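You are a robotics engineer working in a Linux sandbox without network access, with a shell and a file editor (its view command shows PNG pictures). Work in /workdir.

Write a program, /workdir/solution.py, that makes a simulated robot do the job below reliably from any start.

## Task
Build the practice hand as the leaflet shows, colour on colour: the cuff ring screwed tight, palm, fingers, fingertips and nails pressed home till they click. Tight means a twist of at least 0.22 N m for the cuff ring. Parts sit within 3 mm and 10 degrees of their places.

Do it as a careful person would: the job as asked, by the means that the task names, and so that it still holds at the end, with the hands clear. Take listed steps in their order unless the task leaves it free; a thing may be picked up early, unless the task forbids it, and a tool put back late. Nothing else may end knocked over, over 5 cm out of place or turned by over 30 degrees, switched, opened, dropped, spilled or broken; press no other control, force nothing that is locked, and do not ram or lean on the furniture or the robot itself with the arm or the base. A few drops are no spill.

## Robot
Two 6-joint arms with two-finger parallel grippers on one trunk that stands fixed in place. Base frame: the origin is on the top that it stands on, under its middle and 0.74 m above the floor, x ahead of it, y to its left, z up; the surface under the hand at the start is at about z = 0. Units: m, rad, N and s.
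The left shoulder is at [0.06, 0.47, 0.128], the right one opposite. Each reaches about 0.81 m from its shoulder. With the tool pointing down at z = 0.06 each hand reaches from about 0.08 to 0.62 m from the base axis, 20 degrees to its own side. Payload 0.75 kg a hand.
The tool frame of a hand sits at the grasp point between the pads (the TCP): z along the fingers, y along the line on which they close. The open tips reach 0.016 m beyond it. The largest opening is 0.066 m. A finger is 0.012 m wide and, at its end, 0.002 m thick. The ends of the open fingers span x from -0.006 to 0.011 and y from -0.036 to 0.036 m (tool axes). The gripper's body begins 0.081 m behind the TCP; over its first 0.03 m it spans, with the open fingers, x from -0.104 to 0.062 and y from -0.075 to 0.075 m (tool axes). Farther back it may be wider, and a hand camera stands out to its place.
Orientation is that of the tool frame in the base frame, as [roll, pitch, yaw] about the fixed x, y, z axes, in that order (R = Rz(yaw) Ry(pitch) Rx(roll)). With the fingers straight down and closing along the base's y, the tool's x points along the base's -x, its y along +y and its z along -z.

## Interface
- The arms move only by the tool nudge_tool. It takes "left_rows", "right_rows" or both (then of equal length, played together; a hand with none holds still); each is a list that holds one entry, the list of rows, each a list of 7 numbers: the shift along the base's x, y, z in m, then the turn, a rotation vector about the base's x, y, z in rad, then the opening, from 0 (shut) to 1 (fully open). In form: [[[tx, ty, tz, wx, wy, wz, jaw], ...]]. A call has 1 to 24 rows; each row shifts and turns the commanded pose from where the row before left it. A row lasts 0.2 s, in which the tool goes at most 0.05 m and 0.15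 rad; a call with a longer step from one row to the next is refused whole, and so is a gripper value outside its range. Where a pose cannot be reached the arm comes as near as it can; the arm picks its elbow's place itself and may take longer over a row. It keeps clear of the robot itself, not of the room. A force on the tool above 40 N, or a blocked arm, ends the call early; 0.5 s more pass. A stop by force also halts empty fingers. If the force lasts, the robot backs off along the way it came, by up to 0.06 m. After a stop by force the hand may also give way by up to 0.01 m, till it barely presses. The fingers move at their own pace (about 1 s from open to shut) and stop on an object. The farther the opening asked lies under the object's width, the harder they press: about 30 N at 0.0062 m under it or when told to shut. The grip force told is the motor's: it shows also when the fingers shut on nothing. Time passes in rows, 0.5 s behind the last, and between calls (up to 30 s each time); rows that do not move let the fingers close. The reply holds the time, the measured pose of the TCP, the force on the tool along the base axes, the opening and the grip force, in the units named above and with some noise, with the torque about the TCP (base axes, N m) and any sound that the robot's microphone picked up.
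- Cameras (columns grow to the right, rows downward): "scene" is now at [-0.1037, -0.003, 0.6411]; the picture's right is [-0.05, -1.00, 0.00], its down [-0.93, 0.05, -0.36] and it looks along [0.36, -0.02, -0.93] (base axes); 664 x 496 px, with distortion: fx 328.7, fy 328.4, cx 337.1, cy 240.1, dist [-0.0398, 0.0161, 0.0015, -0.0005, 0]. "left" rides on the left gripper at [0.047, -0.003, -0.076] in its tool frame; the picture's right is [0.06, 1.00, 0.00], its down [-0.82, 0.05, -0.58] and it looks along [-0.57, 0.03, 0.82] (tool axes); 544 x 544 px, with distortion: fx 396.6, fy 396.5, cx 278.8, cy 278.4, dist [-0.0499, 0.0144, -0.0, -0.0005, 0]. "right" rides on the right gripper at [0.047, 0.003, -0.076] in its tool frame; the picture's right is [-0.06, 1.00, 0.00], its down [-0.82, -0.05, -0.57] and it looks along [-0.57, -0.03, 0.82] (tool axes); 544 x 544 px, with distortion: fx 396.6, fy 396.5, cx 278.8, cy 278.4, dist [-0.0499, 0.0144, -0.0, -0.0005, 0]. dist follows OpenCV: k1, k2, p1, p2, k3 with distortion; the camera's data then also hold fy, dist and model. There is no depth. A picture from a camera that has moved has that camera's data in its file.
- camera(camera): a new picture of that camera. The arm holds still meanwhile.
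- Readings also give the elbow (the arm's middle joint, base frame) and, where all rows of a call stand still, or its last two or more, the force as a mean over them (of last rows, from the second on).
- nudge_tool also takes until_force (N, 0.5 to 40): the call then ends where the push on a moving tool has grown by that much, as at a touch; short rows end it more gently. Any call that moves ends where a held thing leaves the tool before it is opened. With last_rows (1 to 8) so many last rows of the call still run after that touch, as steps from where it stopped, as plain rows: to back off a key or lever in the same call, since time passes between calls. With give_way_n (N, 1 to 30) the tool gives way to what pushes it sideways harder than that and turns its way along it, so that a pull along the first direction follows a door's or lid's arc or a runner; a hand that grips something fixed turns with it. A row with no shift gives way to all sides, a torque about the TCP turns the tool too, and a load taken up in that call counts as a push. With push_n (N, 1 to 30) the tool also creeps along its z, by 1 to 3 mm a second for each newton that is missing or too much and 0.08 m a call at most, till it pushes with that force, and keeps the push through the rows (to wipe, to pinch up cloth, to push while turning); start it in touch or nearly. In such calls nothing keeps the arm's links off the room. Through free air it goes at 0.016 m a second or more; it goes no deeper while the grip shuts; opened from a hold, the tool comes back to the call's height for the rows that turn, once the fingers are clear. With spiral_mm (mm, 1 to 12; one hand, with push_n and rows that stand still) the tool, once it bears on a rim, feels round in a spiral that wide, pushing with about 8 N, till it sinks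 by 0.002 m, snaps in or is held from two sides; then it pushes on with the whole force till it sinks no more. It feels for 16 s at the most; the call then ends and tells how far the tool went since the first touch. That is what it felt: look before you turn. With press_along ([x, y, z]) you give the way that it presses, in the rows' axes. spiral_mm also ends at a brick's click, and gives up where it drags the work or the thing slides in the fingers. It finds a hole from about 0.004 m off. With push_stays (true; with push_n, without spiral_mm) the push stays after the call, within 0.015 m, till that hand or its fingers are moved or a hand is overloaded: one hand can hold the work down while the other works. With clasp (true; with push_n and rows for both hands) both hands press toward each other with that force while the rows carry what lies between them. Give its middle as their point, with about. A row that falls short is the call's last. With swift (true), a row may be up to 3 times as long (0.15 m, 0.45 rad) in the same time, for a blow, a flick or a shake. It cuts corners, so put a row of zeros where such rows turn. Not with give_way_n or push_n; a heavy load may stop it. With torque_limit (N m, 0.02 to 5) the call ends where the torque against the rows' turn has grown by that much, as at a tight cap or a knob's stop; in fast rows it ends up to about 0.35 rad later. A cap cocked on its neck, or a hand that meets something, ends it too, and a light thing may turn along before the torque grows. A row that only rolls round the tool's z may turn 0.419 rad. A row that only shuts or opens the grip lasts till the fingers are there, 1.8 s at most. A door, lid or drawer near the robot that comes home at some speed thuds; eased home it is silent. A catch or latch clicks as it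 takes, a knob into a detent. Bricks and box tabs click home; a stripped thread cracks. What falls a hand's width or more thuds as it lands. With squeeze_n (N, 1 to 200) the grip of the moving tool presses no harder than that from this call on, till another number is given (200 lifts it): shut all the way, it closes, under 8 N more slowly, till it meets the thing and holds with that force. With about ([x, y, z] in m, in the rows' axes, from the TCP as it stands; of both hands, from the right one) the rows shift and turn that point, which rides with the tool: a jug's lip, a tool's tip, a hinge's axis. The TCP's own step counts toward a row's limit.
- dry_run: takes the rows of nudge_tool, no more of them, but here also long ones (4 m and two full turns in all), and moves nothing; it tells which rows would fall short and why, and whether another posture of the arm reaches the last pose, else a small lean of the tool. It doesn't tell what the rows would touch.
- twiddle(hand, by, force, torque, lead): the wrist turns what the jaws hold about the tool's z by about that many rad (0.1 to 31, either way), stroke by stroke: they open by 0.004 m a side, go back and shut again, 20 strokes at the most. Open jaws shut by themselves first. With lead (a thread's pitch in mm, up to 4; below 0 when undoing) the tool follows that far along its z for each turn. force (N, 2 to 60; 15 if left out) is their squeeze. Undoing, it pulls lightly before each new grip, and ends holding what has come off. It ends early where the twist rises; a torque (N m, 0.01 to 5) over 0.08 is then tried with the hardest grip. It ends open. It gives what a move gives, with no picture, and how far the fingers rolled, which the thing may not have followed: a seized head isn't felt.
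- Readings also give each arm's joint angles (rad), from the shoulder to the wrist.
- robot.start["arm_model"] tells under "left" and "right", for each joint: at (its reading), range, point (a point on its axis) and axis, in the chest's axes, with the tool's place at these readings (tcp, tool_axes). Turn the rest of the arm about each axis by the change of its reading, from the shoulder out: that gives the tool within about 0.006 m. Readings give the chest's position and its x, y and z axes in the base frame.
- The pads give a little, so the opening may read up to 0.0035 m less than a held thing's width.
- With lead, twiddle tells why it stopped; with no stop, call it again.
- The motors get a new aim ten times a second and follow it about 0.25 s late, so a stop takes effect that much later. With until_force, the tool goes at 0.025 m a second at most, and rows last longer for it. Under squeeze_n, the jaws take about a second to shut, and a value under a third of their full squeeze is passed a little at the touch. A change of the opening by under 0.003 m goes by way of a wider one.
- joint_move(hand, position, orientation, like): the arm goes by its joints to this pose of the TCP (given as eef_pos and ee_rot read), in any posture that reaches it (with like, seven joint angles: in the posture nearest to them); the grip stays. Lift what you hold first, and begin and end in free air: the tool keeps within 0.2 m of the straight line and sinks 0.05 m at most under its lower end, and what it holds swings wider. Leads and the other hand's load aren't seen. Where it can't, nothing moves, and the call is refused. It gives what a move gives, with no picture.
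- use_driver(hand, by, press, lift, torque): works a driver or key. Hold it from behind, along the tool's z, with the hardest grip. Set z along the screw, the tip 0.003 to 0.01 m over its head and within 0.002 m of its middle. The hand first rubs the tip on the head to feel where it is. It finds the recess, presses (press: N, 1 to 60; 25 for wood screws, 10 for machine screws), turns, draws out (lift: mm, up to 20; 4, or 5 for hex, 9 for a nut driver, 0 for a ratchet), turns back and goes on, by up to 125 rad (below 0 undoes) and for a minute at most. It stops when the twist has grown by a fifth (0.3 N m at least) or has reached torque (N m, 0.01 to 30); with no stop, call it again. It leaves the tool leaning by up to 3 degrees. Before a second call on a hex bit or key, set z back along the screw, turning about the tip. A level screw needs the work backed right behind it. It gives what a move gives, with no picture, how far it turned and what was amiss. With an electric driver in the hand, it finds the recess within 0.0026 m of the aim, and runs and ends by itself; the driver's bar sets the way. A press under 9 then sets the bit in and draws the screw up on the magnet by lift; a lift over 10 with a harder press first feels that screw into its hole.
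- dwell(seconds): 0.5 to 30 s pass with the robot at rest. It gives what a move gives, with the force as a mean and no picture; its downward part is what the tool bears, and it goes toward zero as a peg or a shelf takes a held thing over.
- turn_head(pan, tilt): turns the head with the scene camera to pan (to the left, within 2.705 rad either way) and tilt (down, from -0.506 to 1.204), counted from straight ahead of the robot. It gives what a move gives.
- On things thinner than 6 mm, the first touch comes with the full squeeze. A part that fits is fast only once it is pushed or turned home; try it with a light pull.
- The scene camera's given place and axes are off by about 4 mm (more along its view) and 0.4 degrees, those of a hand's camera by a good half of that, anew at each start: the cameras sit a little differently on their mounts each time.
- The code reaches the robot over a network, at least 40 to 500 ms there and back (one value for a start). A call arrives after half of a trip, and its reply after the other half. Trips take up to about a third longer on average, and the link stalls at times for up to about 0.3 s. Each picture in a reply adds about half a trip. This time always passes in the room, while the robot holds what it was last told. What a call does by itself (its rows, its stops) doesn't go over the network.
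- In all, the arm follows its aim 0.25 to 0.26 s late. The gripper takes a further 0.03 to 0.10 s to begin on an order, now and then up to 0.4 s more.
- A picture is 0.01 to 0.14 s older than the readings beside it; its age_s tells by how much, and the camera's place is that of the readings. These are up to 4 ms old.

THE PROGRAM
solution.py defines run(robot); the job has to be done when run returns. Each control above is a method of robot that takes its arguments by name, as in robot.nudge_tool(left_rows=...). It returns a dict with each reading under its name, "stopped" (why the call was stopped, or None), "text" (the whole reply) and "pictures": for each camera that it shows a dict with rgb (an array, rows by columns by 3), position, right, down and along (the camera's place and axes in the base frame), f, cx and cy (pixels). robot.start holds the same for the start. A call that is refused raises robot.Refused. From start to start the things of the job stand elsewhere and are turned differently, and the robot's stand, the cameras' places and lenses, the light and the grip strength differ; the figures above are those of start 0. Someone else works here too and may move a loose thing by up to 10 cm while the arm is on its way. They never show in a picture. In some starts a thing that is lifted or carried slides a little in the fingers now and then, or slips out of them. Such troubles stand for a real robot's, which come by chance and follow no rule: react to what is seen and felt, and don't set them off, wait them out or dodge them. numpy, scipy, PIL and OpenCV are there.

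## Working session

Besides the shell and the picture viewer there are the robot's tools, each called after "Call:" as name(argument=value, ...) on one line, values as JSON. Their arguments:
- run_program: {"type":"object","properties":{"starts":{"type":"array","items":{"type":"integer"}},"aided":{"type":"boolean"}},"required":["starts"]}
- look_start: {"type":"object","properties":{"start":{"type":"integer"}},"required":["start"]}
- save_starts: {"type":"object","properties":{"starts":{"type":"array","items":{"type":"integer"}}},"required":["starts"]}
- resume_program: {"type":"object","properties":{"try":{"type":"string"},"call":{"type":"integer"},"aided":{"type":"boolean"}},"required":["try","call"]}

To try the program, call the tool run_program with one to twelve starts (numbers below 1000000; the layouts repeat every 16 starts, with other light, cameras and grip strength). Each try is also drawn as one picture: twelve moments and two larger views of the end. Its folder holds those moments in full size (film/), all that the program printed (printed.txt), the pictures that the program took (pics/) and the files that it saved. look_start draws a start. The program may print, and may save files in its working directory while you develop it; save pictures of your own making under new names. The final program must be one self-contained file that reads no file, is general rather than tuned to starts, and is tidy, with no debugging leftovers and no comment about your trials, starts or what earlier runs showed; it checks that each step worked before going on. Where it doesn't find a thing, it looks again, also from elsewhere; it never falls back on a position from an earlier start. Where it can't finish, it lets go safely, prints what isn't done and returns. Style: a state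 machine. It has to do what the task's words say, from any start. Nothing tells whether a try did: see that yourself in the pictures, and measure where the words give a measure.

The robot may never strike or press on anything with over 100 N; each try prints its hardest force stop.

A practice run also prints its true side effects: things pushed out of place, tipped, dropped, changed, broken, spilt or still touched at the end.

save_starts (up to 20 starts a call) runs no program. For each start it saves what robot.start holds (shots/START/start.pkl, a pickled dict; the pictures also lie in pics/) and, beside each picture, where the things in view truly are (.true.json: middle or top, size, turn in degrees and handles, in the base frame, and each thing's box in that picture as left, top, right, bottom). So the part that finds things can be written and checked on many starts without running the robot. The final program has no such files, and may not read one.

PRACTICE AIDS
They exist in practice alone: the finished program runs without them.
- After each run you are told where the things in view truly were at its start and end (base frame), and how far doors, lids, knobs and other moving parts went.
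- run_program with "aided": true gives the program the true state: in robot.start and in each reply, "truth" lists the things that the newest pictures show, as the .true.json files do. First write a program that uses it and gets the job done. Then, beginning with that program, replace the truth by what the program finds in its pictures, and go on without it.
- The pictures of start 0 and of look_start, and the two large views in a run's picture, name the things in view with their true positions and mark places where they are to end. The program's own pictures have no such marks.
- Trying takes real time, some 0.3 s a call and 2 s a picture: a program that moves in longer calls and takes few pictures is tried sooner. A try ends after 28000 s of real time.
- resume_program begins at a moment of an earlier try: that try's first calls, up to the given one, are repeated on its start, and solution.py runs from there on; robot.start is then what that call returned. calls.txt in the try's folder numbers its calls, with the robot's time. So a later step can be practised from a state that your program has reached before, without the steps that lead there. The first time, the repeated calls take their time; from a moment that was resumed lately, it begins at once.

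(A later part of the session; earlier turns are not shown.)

View /workdir/v/m.png

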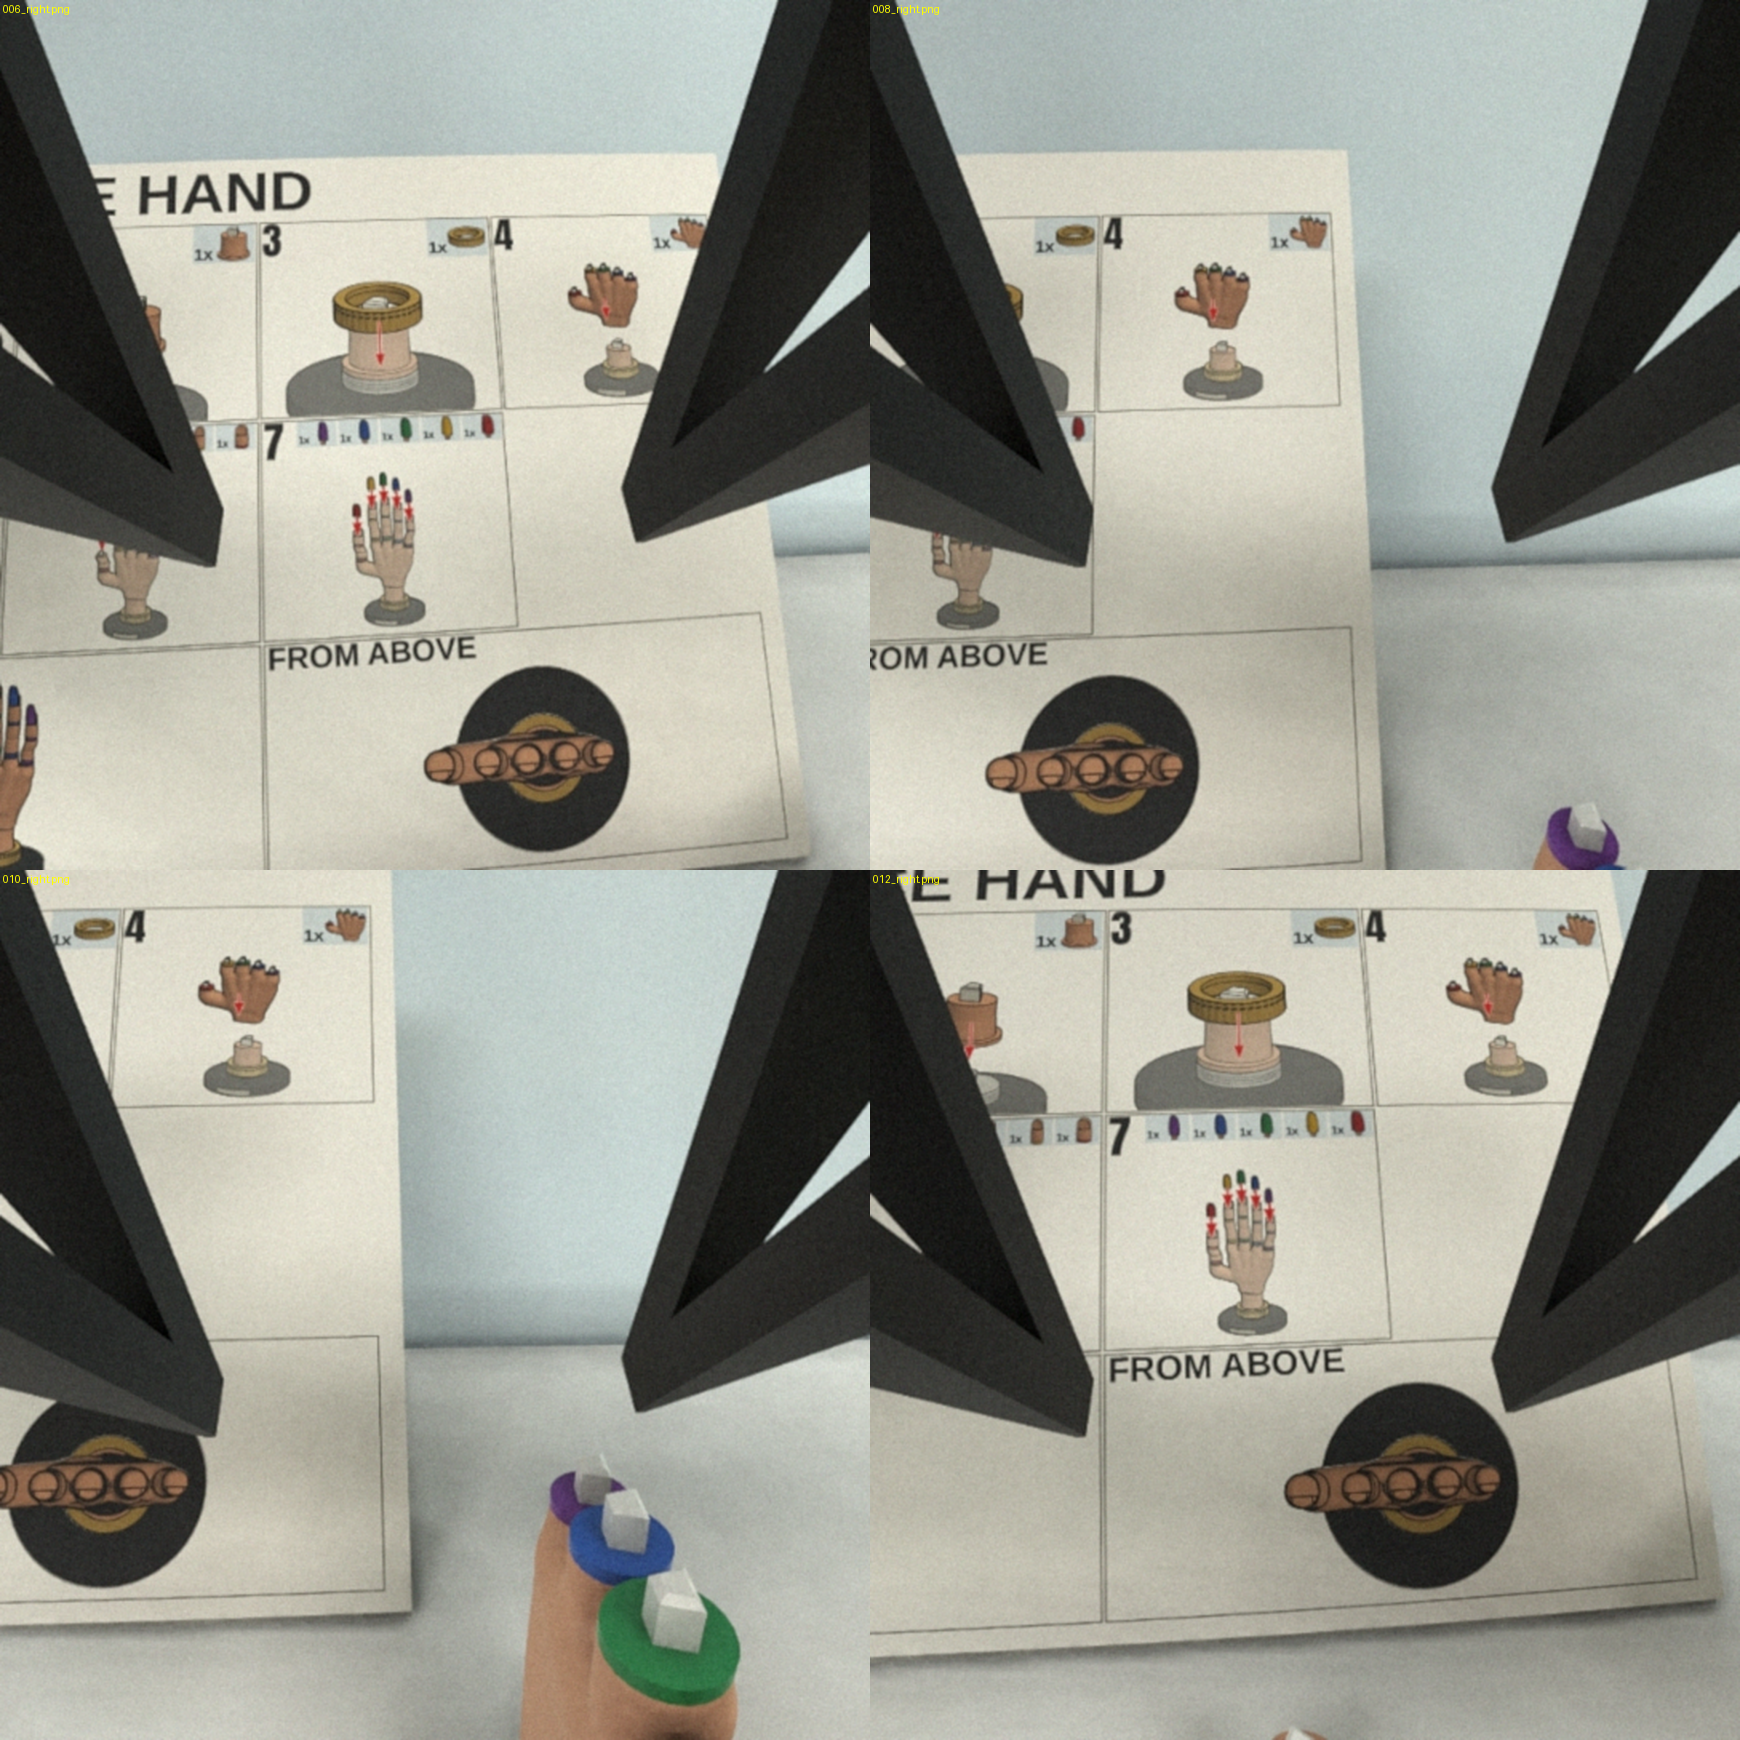

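```bash
cd /workdir; cat > k0.py <<'E'
import pickle,numpy as np
from scipy.spatial.transform import Rotation as Rot
np.set_printoptions(precision=4,suppress=True,linewidth=160)
for s in [0,3,8,9]:
    st=pickle.load(open(f'shots/{s}/start.pkl','rb'))
    for h in ['left','right']:
        m=st['arm_model'][h]; P=np.array(m['point']);A=np.array(m['axis']);q=np.array(m['at']); t=np.array(m['tcp']);R=np.array(m['tool_axes']).T
        # bring to zero
        for i in range(7):
            if i==2: continue
            r=Rot.from_rotvec(-q[i]*A[i]/np.linalg.norm(A[i])).as_matrix()
            P[i+1:]=(P[i+1:]-P[i])@r.T+P[i]; A[i+1:]=A[i+1:]@r.T; t=r@(t-P[i])+P[i]; R=r@R
        if s==0: print(h,'\n',np.c_[P,A],t,'\n',R)
        else: print(h,P[3],P[5],t)
    for c in ['left','right']:
        p=st['pictures'][c]; R=Rot.from_euler('xyz',st[c+'_ee_rot']).as_matrix()
        print(c,R.T@(p['position']-st[c+'_eef_pos']),R.T@p['right'],R.T@p['along'],p['f'],p['cx'],p['cy'],p['dist'],p['rgb'].shape)
E
python3 k0.py; python3 -c "
import pickle
for s in range(16):
    st=pickle.load(open(f'/workdir/shots/{s}/start.pkl','rb'))
    print(s,[(p['rgb'].shape[:2],p['f'],p['cx'],p['cy']) for p in st['pictures'].values()], st['pictures']['left']['dist'][:2],st['pictures']['right']['dist'][:2])
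"
```

```text
left 
 [[ 0.06    0.47   -0.048   0.      0.     -1.    ]
 [ 0.06    0.47   -0.     -0.      1.      0.    ]
 [ 0.06    0.47   -0.      0.      0.      0.    ]
 [ 0.1196  0.47    0.3    -0.      1.     -0.    ]
 [ 0.1196  0.47    0.5001 -0.0001  0.     -1.    ]
 [ 0.1195  0.47    0.6    -0.0001  1.      0.    ]
 [ 0.1195  0.47    0.7047 -0.0001 -0.     -1.    ]] [0.1195 0.47   0.7998] 
 [[ 1.      0.0006 -0.0007]
 [-0.0007  1.      0.0001]
 [ 0.0006  0.      1.    ]]
right 
 [[ 0.06   -0.47   -0.048   0.      0.      1.    ]
 [ 0.06   -0.47   -0.      0.      1.      0.    ]
 [ 0.06   -0.47   -0.      0.      0.      0.    ]
 [ 0.1195 -0.47    0.3     0.      1.     -0.    ]
 [ 0.1195 -0.47    0.5001 -0.     -0.      1.    ]
 [ 0.1195 -0.47    0.6    -0.      1.      0.    ]
 [ 0.1195 -0.47    0.7048  0.     -0.      1.    ]] [ 0.1194 -0.4701  0.7998] 
 [[ 1.     -0.0007 -0.0008]
 [ 0.0007  1.     -0.    ]
 [ 0.0008  0.      1.    ]]
left [ 0.0479 -0.0028 -0.0758] [ 0.0602  0.9982 -0.0005] [-0.5752  0.0351  0.8173] 396.6 278.8 278.4 [-0.0499  0.0144 -0.     -0.0005  0.    ] (544, 544, 3)
right [ 0.0472  0.0033 -0.0755] [-0.0595  0.9982 -0.0001] [-0.5744 -0.0342  0.8179] 396.6 278.8 278.4 [-0.0499  0.0144 -0.     -0.0005  0.    ] (544, 544, 3)
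left [0.1196 0.47   0.3   ] [0.1196 0.47   0.5999] [0.1194 0.4701 0.7997]
right [ 0.1195 -0.4701  0.3   ] [ 0.1195 -0.47    0.6   ] [ 0.1194 -0.47    0.7998]
left [ 0.0464 -0.0026 -0.076 ] [0.0601 0.9982 0.001 ] [-0.5736  0.0338  0.8186] 396.6 278.8 278.4 [-0.0499  0.0144 -0.     -0.0005  0.    ] (544, 544, 3)
right [ 0.0467  0.0027 -0.0756] [-0.0605  0.9982  0.0004] [-0.574  -0.035   0.8182] 396.6 278.8 278.4 [-0.0499  0.0144 -0.     -0.0005  0.    ] (544, 544, 3)
left [0.1195 0.47   0.3001] [0.1195 0.47   0.6001] [0.1194 0.47   0.7998]
right [ 0.1196 -0.47    0.3001] [ 0.1197 -0.47    0.6   ] [ 0.1196 -0.47    0.7998]
left [ 0.0479 -0.0027 -0.0758] [0.06   0.9981 0.0003] [-0.5755  0.0343  0.8171] 396.6 278.8 278.4 [-0.0499  0.0144 -0.     -0.0005  0.    ] (544, 544, 3)
right [ 0.047   0.0034 -0.0757] [-0.0619  0.9981  0.0014] [-0.5739 -0.0368  0.818 ] 396.6 278.8 278.4 [-0.0499  0.0144 -0.     -0.0005  0.    ] (544, 544, 3)
left [0.1196 0.47   0.3   ] [0.1195 0.47   0.6   ] [0.1194 0.47   0.7997]
right [ 0.1195 -0.47    0.3   ] [ 0.1195 -0.47    0.6   ] [ 0.1194 -0.47    0.7998]
left [ 0.0465 -0.0032 -0.0759] [ 0.0596  0.9982 -0.0018] [-0.5741  0.0357  0.8181] 396.6 278.8 278.4 [-0.0499  0.0144 -0.     -0.0005  0.    ] (544, 544, 3)
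right [ 0.0472  0.0022 -0.0758] [-0.0598  0.9983 -0.0019] [-0.5747 -0.0327  0.8177] 396.6 278.8 278.4 [-0.0499  0.0144 -0.     -0.0005  0.    ] (544, 544, 3)
0 [((496, 664), 328.7, 337.1, 240.1), ((544, 544), 396.6, 278.8, 278.4), ((544, 544), 396.6, 278.8, 278.4)] [-0.0499  0.0144] [-0.0499  0.0144]
1 [((496, 664), 339.1, 337.1, 240.1), ((544, 544), 396.6, 278.8, 278.4), ((544, 544), 396.6, 278.8, 278.4)] [-0.0499  0.0144] [-0.0499  0.0144]
2 [((496, 664), 327.3, 337.1, 240.1), ((544, 544), 396.6, 278.8, 278.4), ((544, 544), 396.6, 278.8, 278.4)] [-0.0499  0.0144] [-0.0499  0.0144]
3 [((496, 664), 287.3, 337.1, 240.1), ((544, 544), 396.6, 278.8, 278.4), ((544, 544), 396.6, 278.8, 278.4)] [-0.0499  0.0144] [-0.0499  0.0144]
4 [((496, 664), 299.6, 337.1, 240.1), ((544, 544), 396.6, 278.8, 278.4), ((544, 544), 396.6, 278.8, 278.4)] [-0.0499  0.0144] [-0.0499  0.0144]
5 [((496, 664), 315.4, 337.1, 240.1), ((544, 544), 396.6, 278.8, 278.4), ((544, 544), 396.6, 278.8, 278.4)] [-0.0499  0.0144] [-0.0499  0.0144]
6 [((496, 664), 326.1, 337.1, 240.1), ((544, 544), 396.6, 278.8, 278.4), ((544, 544), 396.6, 278.8, 278.4)] [-0.0499  0.0144] [-0.0499  0.0144]
7 [((496, 664), 346.3, 337.1, 240.1), ((544, 544), 396.6, 278.8, 278.4), ((544, 544), 396.6, 278.8, 278.4)] [-0.0499  0.0144] [-0.0499  0.0144]
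8 [((496, 664), 266.6, 337.1, 240.1), ((544, 544), 396.6, 278.8, 278.4), ((544, 544), 396.6, 278.8, 278.4)] [-0.0499  0.0144] [-0.0499  0.0144]
9 [((496, 664), 341.5, 337.1, 240.1), ((544, 544), 396.6, 278.8, 278.4), ((544, 544), 396.6, 278.8, 278.4)] [-0.0499  0.0144] [-0.0499  0.0144]
10 [((496, 664), 294.2, 337.1, 240.1), ((544, 544), 396.6, 278.8, 278.4), ((544, 544), 396.6, 278.8, 278.4)] [-0.0499  0.0144] [-0.0499  0.0144]
11 [((496, 664), 302.8, 337.1, 240.1), ((544, 544), 396.6, 278.8, 278.4), ((544, 544), 396.6, 278.8, 278.4)] [-0.0499  0.0144] [-0.0499  0.0144]
12 [((496, 664), 346.4, 337.1, 240.1), ((544, 544), 396.6, 278.8, 278.4), ((544, 544), 396.6, 278.8, 278.4)] [-0.0499  0.0144] [-0.0499  0.0144]
13 [((496, 664), 340.1, 337.1, 240.1), ((544, 544), 396.6, 278.8, 278.4), ((544, 544), 396.6, 278.8, 278.4)] [-0.0499  0.0144] [-0.0499  0.0144]
14 [((496, 664), 317.5, 337.1, 240.1), ((544, 544), 396.6, 278.8, 278.4), ((544, 544), 396.6, 278.8, 278.4)] [-0.0499  0.0144] [-0.0499  0.0144]
15 [((496, 664), 288.7, 337.1, 240.1), ((544, 544), 396.6, 278.8, 278.4), ((544, 544), 396.6, 278.8, 278.4)] [-0.0499  0.0144] [-0.0499  0.0144]
```

```bash
cd /workdir; cat > lib0.py <<'E'
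import numpy as np, pickle, time
from scipy.spatial.transform import Rotation as Rot
np.set_printoptions(precision=4,suppress=True,linewidth=200)
def Rof(r,h): return Rot.from_euler('xyz',r[h+'_ee_rot']).as_matrix()
def Pof(r,h): return np.array(r[h+'_eef_pos'],float)
def Qof(r,h): return np.array(r[h+'_joint angles'],float)[[0,1,3,4,5,6]]
DOWN=np.diag([-1.,1,-1])
def Rz(a): c,s=np.cos(a),np.sin(a); return np.array([[c,-s,0],[s,c,0],[0,0,1.]])
def Ry(a): c,s=np.cos(a),np.sin(a); return np.array([[c,0,s],[0,1.,0],[-s,0,c]])
def Rx(a): c,s=np.cos(a),np.sin(a); return np.array([[1.,0,0],[0,c,-s],[0,s,c]])
SG={'left':-1.,'right':1.}
SH={'left':np.array([.06,.47,.128]),'right':np.array([.06,-.47,.128])}
LO=np.array([-3.05433,-1.81514,.03491,-3.05433,-1.8326,-3.05433]); HI=np.array([3.05433,1.22173,3.10669,3.05433,2.19911,3.05433])
UA=np.array([.05955,0,.3])
def fk(h,q):
    s=SG[h]; R1=Rz(s*q[0]); R2=R1@Ry(q[1]); R3=R2@Ry(q[2]); R=R3@Rz(s*q[3])@Ry(q[4])@Rz(s*q[5])
    return SH[h]+R2@UA+R3[:,2]*.3+R[:,2]*.2,R
def wrap(a): return (a+np.pi)%(2*np.pi)-np.pi
def ik(h,p,R,flip=False):
    s=SG[h]; w=p-.2*R[:,2]-SH[h]; a=np.arctan2(w[1],w[0]); r=np.hypot(w[0],w[1]); d=np.hypot(r,w[2])
    L=np.linalg.norm(UA); b=np.arctan2(UA[0],UA[2]); c=(d*d-L*L-.09)/(2*L*.3)
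    if abs(c)>1: return None
    e=np.arccos(c); q2=np.arctan2(r,w[2])-np.arctan2(.3*np.sin(e),L+.3*np.cos(e))-b; q3=e+b
    M=(Rz(a)@Ry(q2+q3)).T@R
    q5=np.arccos(np.clip(M[2,2],-1,1)); q4=np.arctan2(M[1,2],M[0,2]); q6=np.arctan2(M[2,1],-M[2,0])
    if flip: q5=-q5; q4=wrap(q4+np.pi); q6=wrap(q6+np.pi)
    return np.array([s*a,q2,q3,s*q4,q5,s*q6])
def ok(q,m=0.03): return q is not None and (q>LO+m).all() and (q<HI-m).all()
def tool(az,tilt):
    "tool leaning so that it points along azimuth az by tilt; camera on the near side"
    return Rz(az)@Ry(-tilt)@DOWN
CAMP=np.array([.047,0,-.076]); CAMZ=np.array([-.574,0,.819])
class Bot:
    def __init__(s,robot):
        s.robot=robot; s.r=robot.start; s.log=[]
        s.p={h:Pof(s.r,h) for h in('left','right')}
        s.R={h:Rof(s.r,h) for h in('left','right')}
        s.j={h:min(1,s.r[h+'_grip_width']/0.066) for h in('left','right')}
        s.log.append(('start',s.r,None)); s.verbose=True
    def play(s,h,rows,tag='go',**kw):
        for i in range(0,len(rows),24):
            s.r=s.robot.nudge_tool(**{h+'_rows':[[list(map(float,r)) for r in rows[i:i+24]]]},**kw)
            for r in rows[i:i+24]:
                s.p[h]=s.p[h]+r[:3]; s.R[h]=Rot.from_rotvec(r[3:6]).as_matrix()@s.R[h]; s.j[h]=r[6]
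            s.log.append((tag,s.r,(h,s.p[h].copy(),s.R[h].copy(),s.j[h])))
            if s.r['stopped']: print('STOP',s.r['stopped']); break
        extra=[l for l in s.r['text'].split('\n') if not l.startswith(('clock','left_','right_','chest','head pan','left joints allow','right joints allow'))]
        if s.verbose or extra:
            e=Pof(s.r,h)-s.p[h]; er=Rot.from_matrix(Rof(s.r,h)@s.R[h].T).as_rotvec()
            print(len(s.log)-1,tag,h[0],np.round(s.p[h],3),'e',np.round(e*1e3,1),np.round(np.degrees(er),1),'F',s.r[h+'_wrist_force'],'w',s.r[h+'_grip_width'],s.r[h+'_gripper_force'],*extra)
        return s.r
    def go(s,h,p=None,R=None,jaw=None,v=0.04,w=0.14,tag='go',still=0,**kw):
        p=s.p[h] if p is None else np.array(p,float); R=s.R[h] if R is None else R
        jaw=s.j[h] if jaw is None else jaw
        d=p-s.p[h]; rv=Rot.from_matrix(R@s.R[h].T).as_rotvec()
        n=max(1,int(np.ceil(max(np.linalg.norm(d)/v,np.linalg.norm(rv)/w))))
        if not ok(ik(h,p,R),0.0): print('UNREACH',tag,p); return None
        return s.play(h,[np.r_[d/n,rv/n,jaw]]*n+[np.r_[np.zeros(6),jaw]]*still,tag,**kw)
    def jgo(s,h,p,R,jaw=None,tag='jgo',still=0,**kw):
        "straight in joint space"
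        jaw=s.j[h] if jaw is None else jaw
        q0=ik(h,s.p[h],s.R[h]); q1=ik(h,np.array(p,float),R)
        if not ok(q1): print('UNREACH',tag,p,q1); return None
        n=1
        while True:
            P=[(s.p[h],s.R[h])]+[fk(h,q0+(q1-q0)*k/n) for k in range(1,n+1)]
            rows=[np.r_[b[0]-a[0],Rot.from_matrix(b[1]@a[1].T).as_rotvec(),jaw] for a,b in zip(P,P[1:])]
            if all(np.linalg.norm(r[:3])<.045 and np.linalg.norm(r[3:6])<.145 for r in rows): break
            n+=1
        return s.play(h,rows+[np.r_[np.zeros(6),jaw]]*still,tag,**kw)
    def pic(s,c,tag='pic'):
        s.r=s.robot.camera(camera=c); s.log.append((tag,s.r,c)); return s.r['pictures'][c]
    def save(s): pickle.dump(s.log,open('log.pkl','wb'))
def truth(r): return {t['name']:t for t in r['truth']}
E
cat > solution.py <<'E'
import sys,os
sys.path.insert(0,'/workdir')
from lib0 import *
def view(b,h,c,az,tilt,d,tag,safe=0.2):
    R=tool(az,tilt); cam=np.array(c)-R@CAMZ*d; p=cam-R@CAMP
    if not ok(ik(h,p,R)): print('skip',tag,az,tilt); return
    up=np.array([0,0,1.])
    if b.p[h][2]<safe-0.01: b.go(h,np.r_[b.p[h][:2],safe])
    b.jgo(h,np.r_[p[:2],max(safe,p[2])],R)
    b.go(h,p,still=2)
    b.pic(h,tag)
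def run(robot):
    b=Bot(robot); b.verbose=False
    T=truth(robot.start); print(list(T))
    c=lambda n,dz=0:np.array(T[n]['centre'])+[0,0,dz]
    for az,tilt in [(1.2,-.3),(1.2,0.3),(2.2,0.0),(0.2,0.0)]:
        view(b,'right',c('practice hand base',0.015),az,tilt,0.135,'base')
    for az,tilt in [(1.2,-.3),(1.2,0.4)]:
        view(b,'right',c('cuff ring'),az,tilt,0.135,'ring')
    for az,tilt in [(0.6,-.3),(0.6,0.4),(1.8,0.3),(-0.6,0.3),(-1.5,0.0)]:
        view(b,'right',c('red nail tip'),az,tilt,0.125,'nail')
    for az,tilt in [(1.57,-.55),(1.57,0.2),(1.57,0.75)]:
        view(b,'right',c('palm piece',0.04 if tilt<.5 else 0.0),az,tilt,0.17,'palm',0.22)
    b.go('right',np.r_[b.p['right'][:2],0.22])
    b.jgo('right',[0.3,-0.4,0.22],DOWN)
    for az,tilt in [(-1.2,-.4),(-1.2,0.4)]:
        view(b,'left',c('wrist piece',0.01),az,tilt,0.135,'wrist')
    for n in ['red-banded finger','blue-banded finger','purple-banded finger','red-banded fingertip','yellow-banded fingertip']:
        d=c(n)-SH['left']; a=np.arctan2(d[1],d[0])
        for az,tilt in [(a,-.5),(a,0.4),(a+1.5,0.2),(a-1.5,0.2)]:
            view(b,'left',c(n,0.01),az,tilt,0.135,n,0.15)
    b.save()
E
```

```text
(no output)
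```

Call:
run_program(starts=[8], aided=true)

```text
start 8: the program ran to its end; ended at 214 s after 143 calls; force stops 0; side effects: none; picture: runs/004_start8/film.png
truly, at the start (base frame, m): practice hand base middle [0.211, 0.017, 0.019], turned 8.0 degrees; wrist piece middle [0.059, 0.199, 0.025], turned -80.0 degrees; cuff ring middle [0.075, -0.132, 0.008], turned -136.0 degrees; palm piece middle [0.331, -0.139, 0.055], turned -2.0 degrees; red-banded finger middle [0.119, 0.254, 0.019], turned -90.0 degrees; red-banded fingertip middle [0.189, 0.464, 0.018], turned 10.0 degrees; red nail tip middle [0.236, -0.224, 0.03], turned -57.0 degrees; yellow-banded finger middle [0.318, 0.435, 0.025], turned 70.0 degrees; yellow-banded fingertip middle [0.162, 0.347, 0.02], turned -74.0 degrees; green-banded finger middle [0.353, 0.049, 0.027], turned 158.0 degrees; green-banded fingertip middle [0.263, 0.289, 0.032], turned -130.0 degrees; blue-banded finger middle [0.257, 0.126, 0.026], turned 134.0 degrees; blue-banded fingertip middle [0.098, 0.026, 0.021], turned 69.0 degrees; purple-banded finger middle [0.339, 0.185, 0.02], turned -165.0 degrees; purple-banded fingertip middle [0.249, 0.376, 0.028], turned -143.0 degrees; finger board middle [0.247, 0.285, 0.009], turned -90.0 degrees
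truly, at the end (base frame, m): practice hand base middle [0.211, 0.017, 0.019], turned 8.0 degrees; wrist piece middle [0.034, 0.131, 0.025], turned -82.0 degrees; cuff ring middle [0.075, -0.132, 0.008], turned -136.0 degrees; palm piece middle [0.331, -0.139, 0.055], turned -2.0 degrees; red-banded finger middle [0.119, 0.254, 0.019], turned -90.0 degrees; red-banded fingertip middle [0.189, 0.464, 0.018], turned 10.0 degrees; red nail tip middle [0.236, -0.224, 0.03], turned -57.0 degrees; yellow-banded fingertip middle [0.162, 0.347, 0.02], turned -74.0 degrees; yellow nail tip middle [0.289, -0.304, 0.03], turned -57.0 degrees; green-banded finger middle [0.353, 0.049, 0.027], turned 158.0 degrees; green-banded fingertip middle [0.263, 0.289, 0.032], turned -130.0 degrees; blue-banded finger middle [0.257, 0.126, 0.026], turned 134.0 degrees; blue-banded fingertip middle [0.098, 0.026, 0.021], turned 69.0 degrees; purple-banded finger middle [0.339, 0.185, 0.02], turned -165.0 degrees; purple-banded fingertip middle [0.249, 0.376, 0.028], turned -143.0 degrees; purple nail tip middle [0.262, -0.264, 0.03], turned -57.0 degrees
['practice hand base', 'wrist piece', 'cuff ring', 'palm piece', 'red-banded finger', 'red-banded fingertip', 'red nail tip', 'yellow-banded finger', 'yellow-banded fingertip', 'green-banded finger', 'green-banded fingertip', 'blue-banded finger', 'blue-banded fingertip', 'purple-banded finger', 'purple-banded fingertip', 'finger board']
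UNREACH jgo [ 0.2041 -0.0006  0.2   ] None
114 go l [0.179 0.464 0.073] e [-0.6 -0.4 28.9] [-0.3 -0.9  0.1] F [0.3, -0.1, 1.4] w 0.066 0.0 left hand out of reach, approached as far as the arm can: row 2 (row 2: the arm would meet the robot's body; short by 0.024 m and 0.0 rad)
118 go l [0.148 0.466 0.048] e [-1.7 -0.  63.5] [-0.1 -0.6 -0.1] F [1.0, -0.4, 3.0] w 0.066 0.1 left hand out of reach, approached as far as the arm can: row 3 (row 3: the arm would meet the robot's body; short by 0.033 m and 0.0 rad)
```

```bash
cd /workdir; cat > lv.py <<'E'
import sys,pickle,numpy as np,cv2
from PIL import Image,ImageDraw
def load(run):
    import glob
    return pickle.load(open(glob.glob(f'runs/{run}*/log.pkl')[0],'rb'))
def pics(log): return [(i,t,c,r['pictures'][c],r) for i,(t,r,c) in enumerate(log) if isinstance(c,str)]
def sheet(items,out='v/m.png',cols=4,crop=None,size=480,rot=True):
    W=Image.new('RGB',(size*cols,size*((len(items)+cols-1)//cols)))
    for k,(lab,rgb) in enumerate(items):
        im=Image.fromarray(rgb)
        if crop: im=im.crop(crop)
        if rot: im=im.rotate(180)
        im=im.resize((size,size*im.height//im.width),Image.BICUBIC); ImageDraw.Draw(im).text((3,3),lab,fill=(255,255,0))
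        W.paste(im,((k%cols)*size,(k//cols)*size))
    W.save(out)
if __name__=='__main__':
    import argparse
    a=argparse.ArgumentParser(); a.add_argument('run'); a.add_argument('-t',default=''); a.add_argument('-c',type=int,default=4); a.add_argument('-s',type=int,default=480); a.add_argument('--crop',type=int,nargs=4); a.add_argument('-i',type=int,nargs='*'); a.add_argument('-o',default='v/m.png'); a.add_argument('-n',action='store_true')
    a=a.parse_args(); P=[p for p in pics(load(a.run)) if any(t in p[1] for t in a.t.split(',')) and (not a.i or p[0] in a.i)]
    sheet([(f'{i} {t} {c}',p['rgb']) for i,t,c,p,r in P],a.o,a.c,a.crop,a.s,not a.n); print(len(P))
E
python3 lv.py 004 -t base,ring,nail,palm -s 420; python3 lv.py 004 -t finger --crop 160 130 400 370 -s 380 -c 4 -o v/m2.png
```

```text
14
20
```

View /workdir/v/m.png

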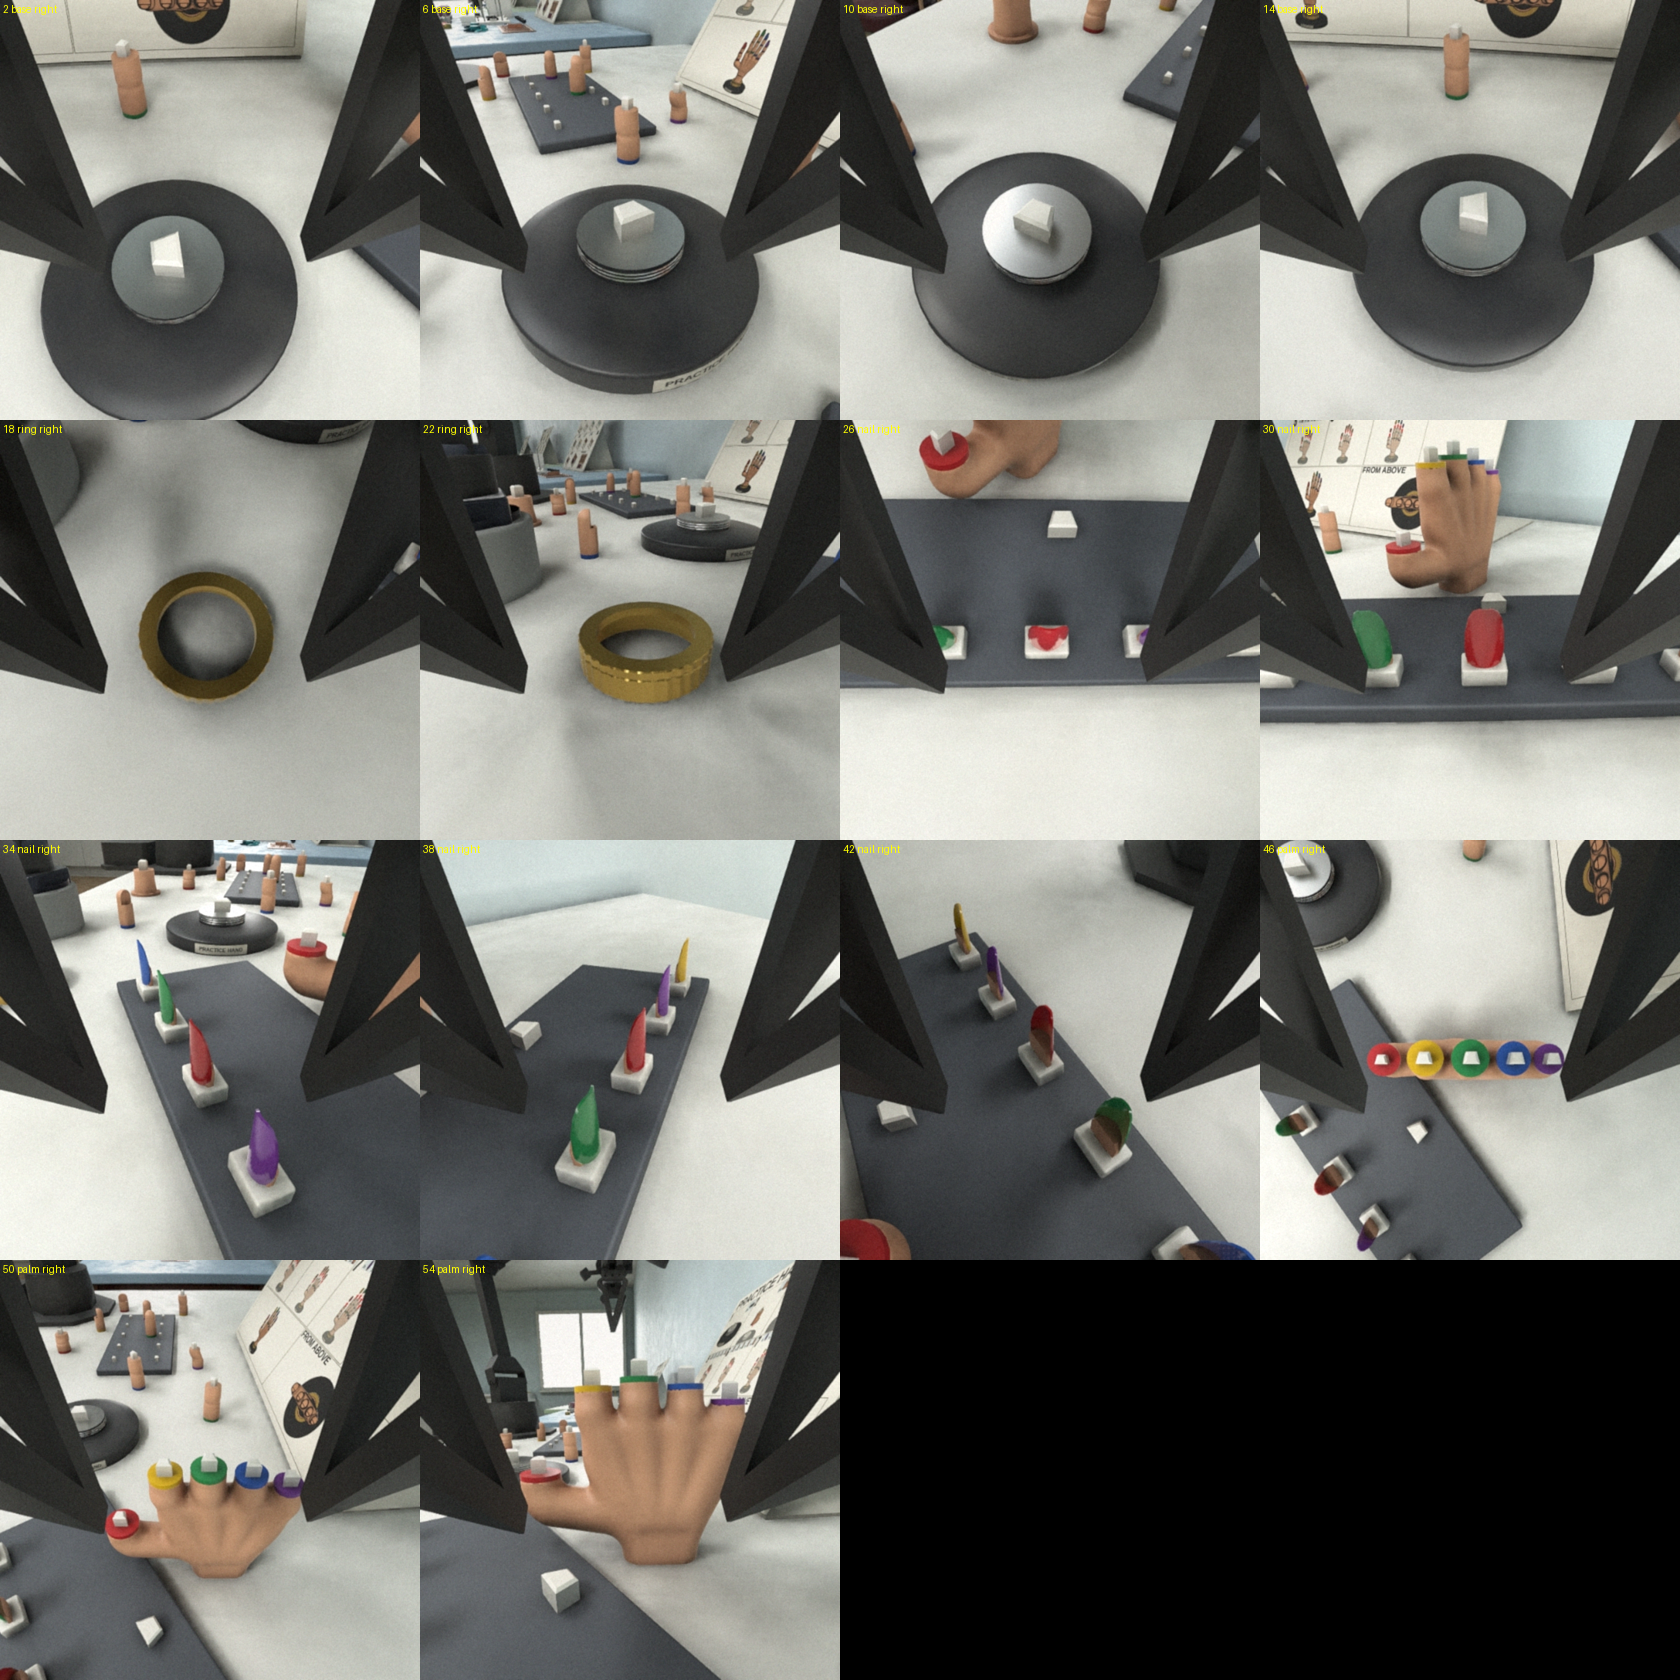

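View /workdir/v/m2.png

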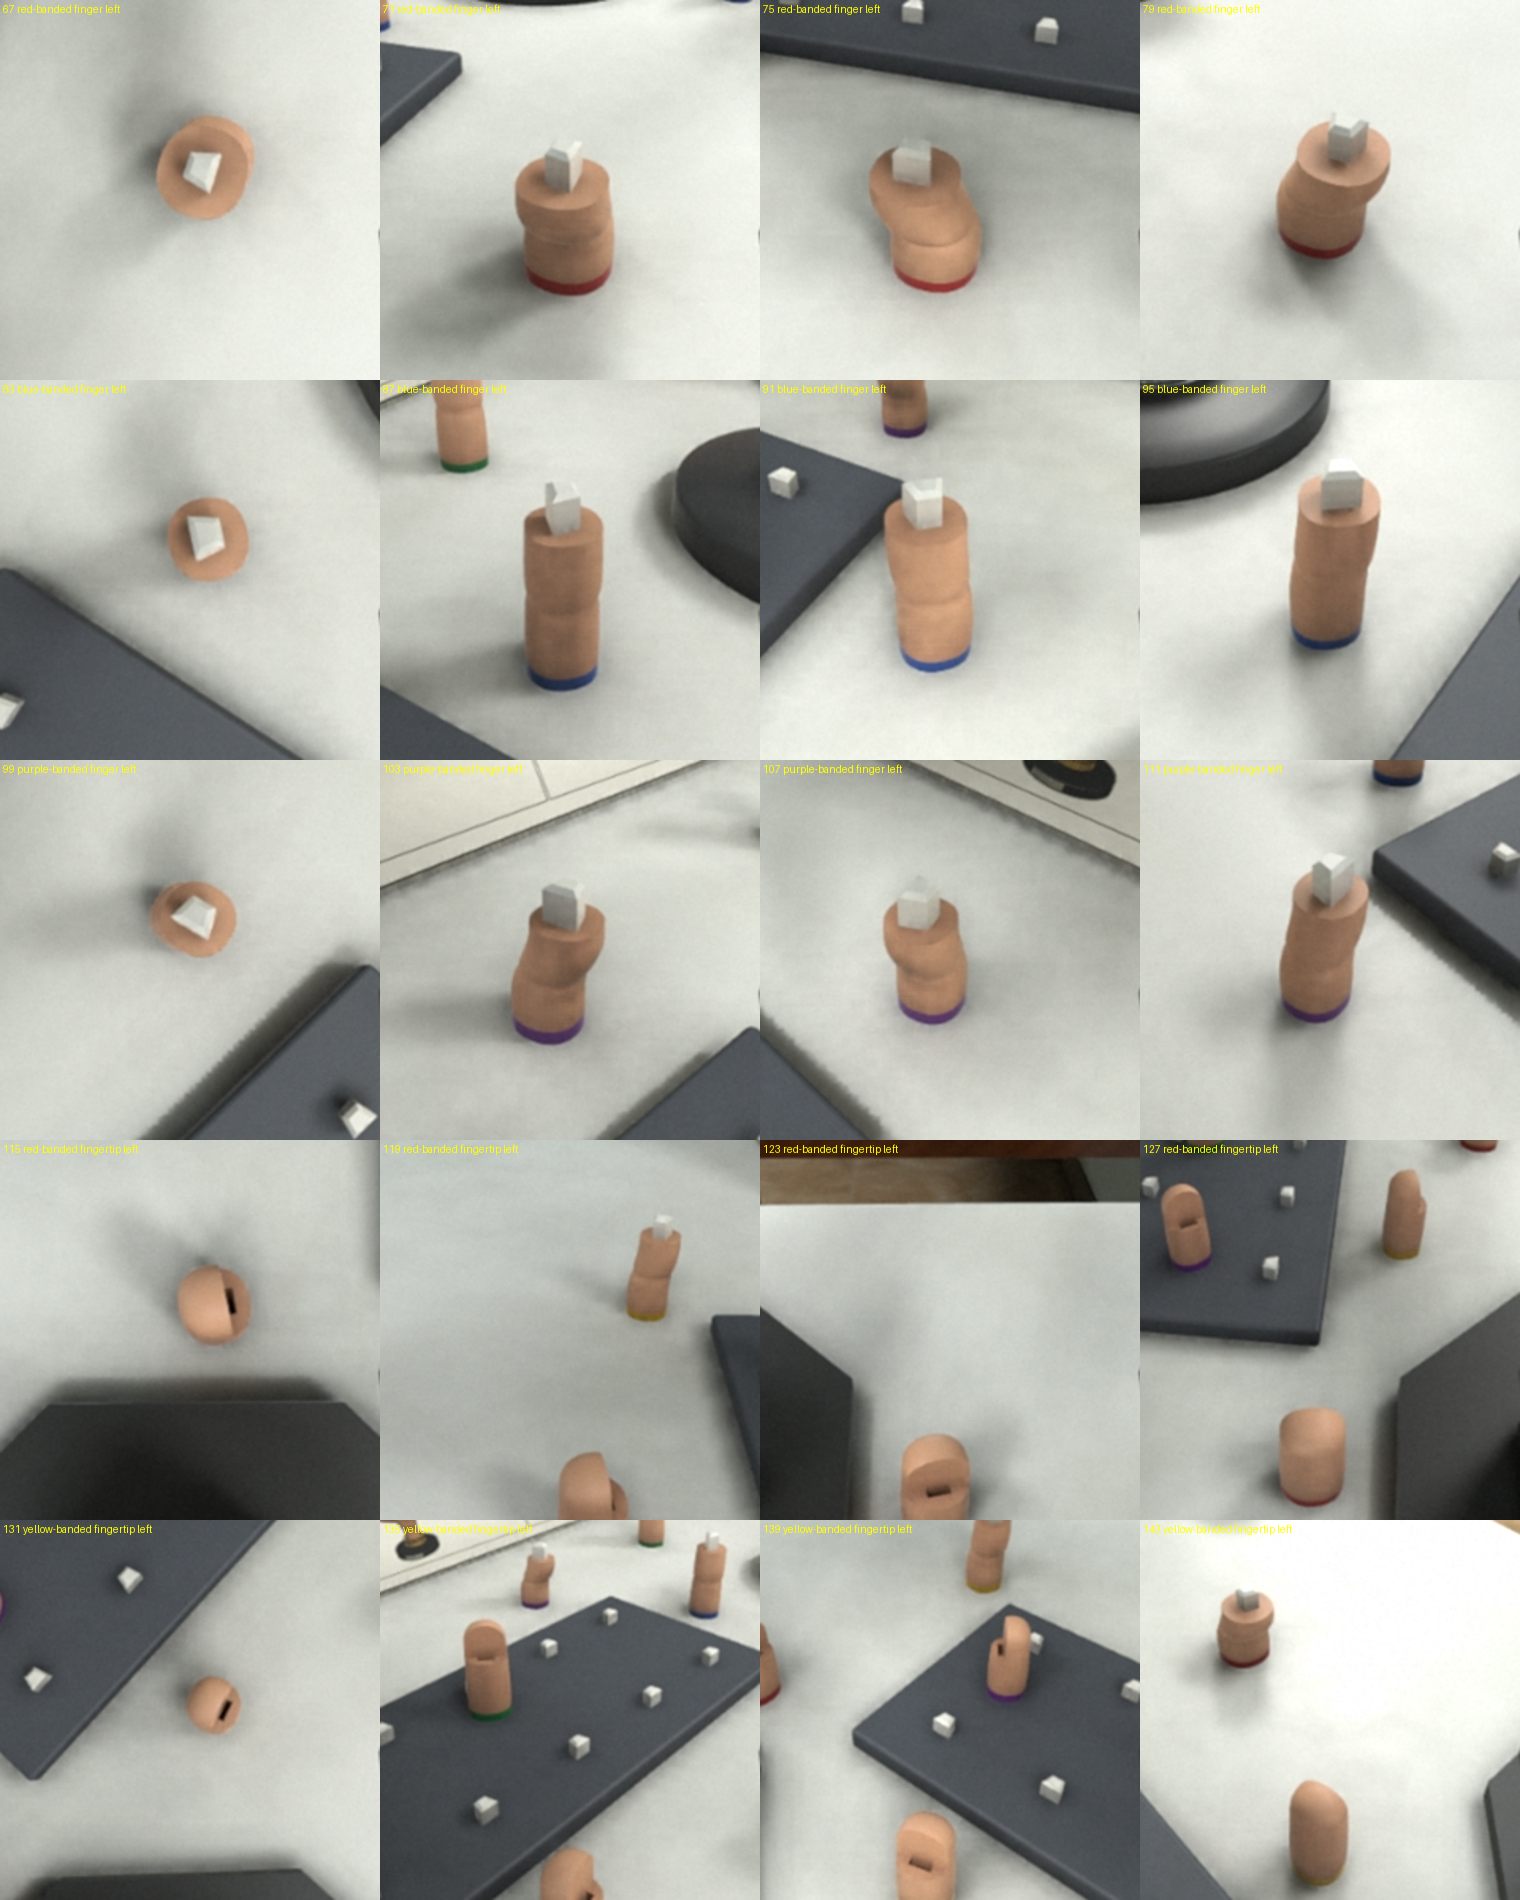

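```bash
cd /workdir; cat >> lib0.py <<'E'
import cv2
def ray(p,uv):
    K=np.array([[p['f'],0,p['cx']],[0,p['fy'],p['cy']],[0,0,1]])
    x,y=cv2.undistortPoints(np.array(uv,float).reshape(1,1,2),K,np.array(p['dist'],float))[0,0]
    return x*p['right']+y*p['down']+p['along']
def view(b,h,c,az,tilt,d,tag,safe=0.2):
    R=tool(az,tilt); cam=np.array(c)-R@CAMZ*d; p=cam-R@CAMP
    if not ok(ik(h,p,R)): print('skip',tag,az,tilt); return
    if b.p[h][2]<safe-0.01: b.go(h,np.r_[b.p[h][:2],safe])
    b.jgo(h,np.r_[p[:2],max(safe,p[2])],R)
    b.go(h,p,still=2)
    return b.pic(h,tag)
def apparent(b,h,name,tag='look'):
    p=b.pic(h,tag); t=truth(b.r)[name]; x=t['box']; d=ray(p,[(x[0]+x[2])/2,(x[1]+x[3])/2])
    a=p['position']+d*(t['centre'][2]-p['position'][2])/d[2]; print('apparent-true',np.round((a-t['centre'])*1e3,1)); return a
def servo(b,h,p,n=2,tag='servo'):
    for i in range(n): b.go(h,b.p[h]+p-Pof(b.r,h),tag=tag,still=1)
def show(b,h,name):
    b.pic(h,name); t=truth(b.r).get(name); print('   TRUE',t and (t['centre'],t['yaw'],t['tilt']))
E
cat > solution.py <<'E'
import sys,os
sys.path.insert(0,'/workdir')
from lib0 import *
def run(robot):
    b=Bot(robot)
    T=truth(robot.start)
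    c=lambda n,dz=0:np.array(T[n]['centre'])+[0,0,dz]
    h='right'; n='practice hand base'
    b.jgo(h,np.r_[c(n)[:2],0.2],tool(1.2,0))
    b.go(h,np.r_[c(n)[:2],0.09],still=2)
    a=apparent(b,h,n); 
    servo(b,h,np.r_[a[:2],0.06],1); b.pic(h)
    b.go(h,b.p[h]+[0,0,-0.06],until_force=6,v=0.01); b.pic(h)
    print(b.r['text'])
    b.p[h]=Pof(b.r,h)
    b.go(h,b.p[h]+[0,0,0.004],still=2)
    b.go(h,jaw=0,still=2); show(b,h,n)
    for i in range(4):
        b.go(h,b.p[h]+[0,0,0.012],still=3); show(b,h,n)
    b.go(h,R=Rz(1.0)@b.R[h],still=2); show(b,h,n)
    b.go(h,b.p[h]+[-0.02,-0.07,0],still=2); show(b,h,n)
    b.go(h,b.p[h]+[0,0,-0.05],v=.01,still=2); show(b,h,n)
    b.go(h,jaw=1); b.go(h,b.p[h]+[0,0,0.15]); show(b,h,n)
    b.save()
E
```

```text
(no output)
```

Call:
run_program(starts=[8], aided=true)

```text
start 8: the program crashed; ended at 5 s after 3 calls; force stops 0; side effects: none; picture: runs/005_start8/film.png
truly, at the start (base frame, m): practice hand base middle [0.211, 0.017, 0.019], turned 8.0 degrees; wrist piece middle [0.059, 0.199, 0.025], turned -80.0 degrees; cuff ring middle [0.075, -0.132, 0.008], turned -136.0 degrees; palm piece middle [0.331, -0.139, 0.055], turned -2.0 degrees; red-banded finger middle [0.119, 0.254, 0.019], turned -90.0 degrees; red-banded fingertip middle [0.189, 0.464, 0.018], turned 10.0 degrees; red nail tip middle [0.236, -0.224, 0.03], turned -57.0 degrees; yellow-banded finger middle [0.318, 0.435, 0.025], turned 70.0 degrees; yellow-banded fingertip middle [0.162, 0.347, 0.02], turned -74.0 degrees; green-banded finger middle [0.353, 0.049, 0.027], turned 158.0 degrees; green-banded fingertip middle [0.263, 0.289, 0.032], turned -130.0 degrees; blue-banded finger middle [0.257, 0.126, 0.026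], turned 134.0 degrees; blue-banded fingertip middle [0.098, 0.026, 0.021], turned 69.0 degrees; purple-banded finger middle [0.339, 0.185, 0.02], turned -165.0 degrees; purple-banded fingertip middle [0.249, 0.376, 0.028], turned -143.0 degrees; finger board middle [0.247, 0.285, 0.009], turned -90.0 degrees
truly, at the end (base frame, m): practice hand base middle [0.211, 0.017, 0.019], turned 8.0 degrees; wrist piece middle [0.059, 0.199, 0.025], turned -80.0 degrees; cuff ring middle [0.075, -0.132, 0.008], turned -136.0 degrees; palm piece middle [0.331, -0.139, 0.055], turned -2.0 degrees; red-banded finger middle [0.119, 0.254, 0.019], turned -90.0 degrees; red-banded fingertip middle [0.189, 0.464, 0.018], turned 10.0 degrees; red nail tip middle [0.236, -0.224, 0.03], turned -57.0 degrees; yellow-banded finger middle [0.318, 0.435, 0.025], turned 70.0 degrees; yellow-banded fingertip middle [0.162, 0.347, 0.02], turned -74.0 degrees; green-banded finger middle [0.353, 0.049, 0.027], turned 158.0 degrees; green-banded fingertip middle [0.263, 0.289, 0.032], turned -130.0 degrees; blue-banded finger middle [0.257, 0.126, 0.026], turned 134.0 degrees; blue-banded fingertip middle [0.098, 0.026, 0.021], turned 69.0 degrees; purple-banded finger middle [0.339, 0.185, 0.02], turned -165.0 degrees; purple-banded fingertip middle [0.249, 0.376, 0.028], turned -143.0 degrees; finger board middle [0.247, 0.285, 0.009], turned -90.0 degrees
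1 jgo r [0.211 0.017 0.2  ] e [-1.9 -1.  -1.8] [-0.4  0.3  0.2] F [-3.6, -10.9, -3.8] w 0.066 0.1
2 go r [0.211 0.017 0.09 ] e [-1.1  0.4 -0.3] [ 0.4 -0.1  0.1] F [0.6, 2.4, 2.5] w 0.066 0.0
Traceback (most recent call last):
  File "solution.py", line 11, in run
    a=apparent(b,h,n);
  File "/workdir/lib0.py", line 88, in apparent
    p=b.pic(h,tag); t=truth(b.r)[name]; x=t['box']; d=ray(p,[(x[0]+x[2])/2,(x[1]+x[3])/2])
                                          ~^^^^^^^
KeyError: 'box'
```

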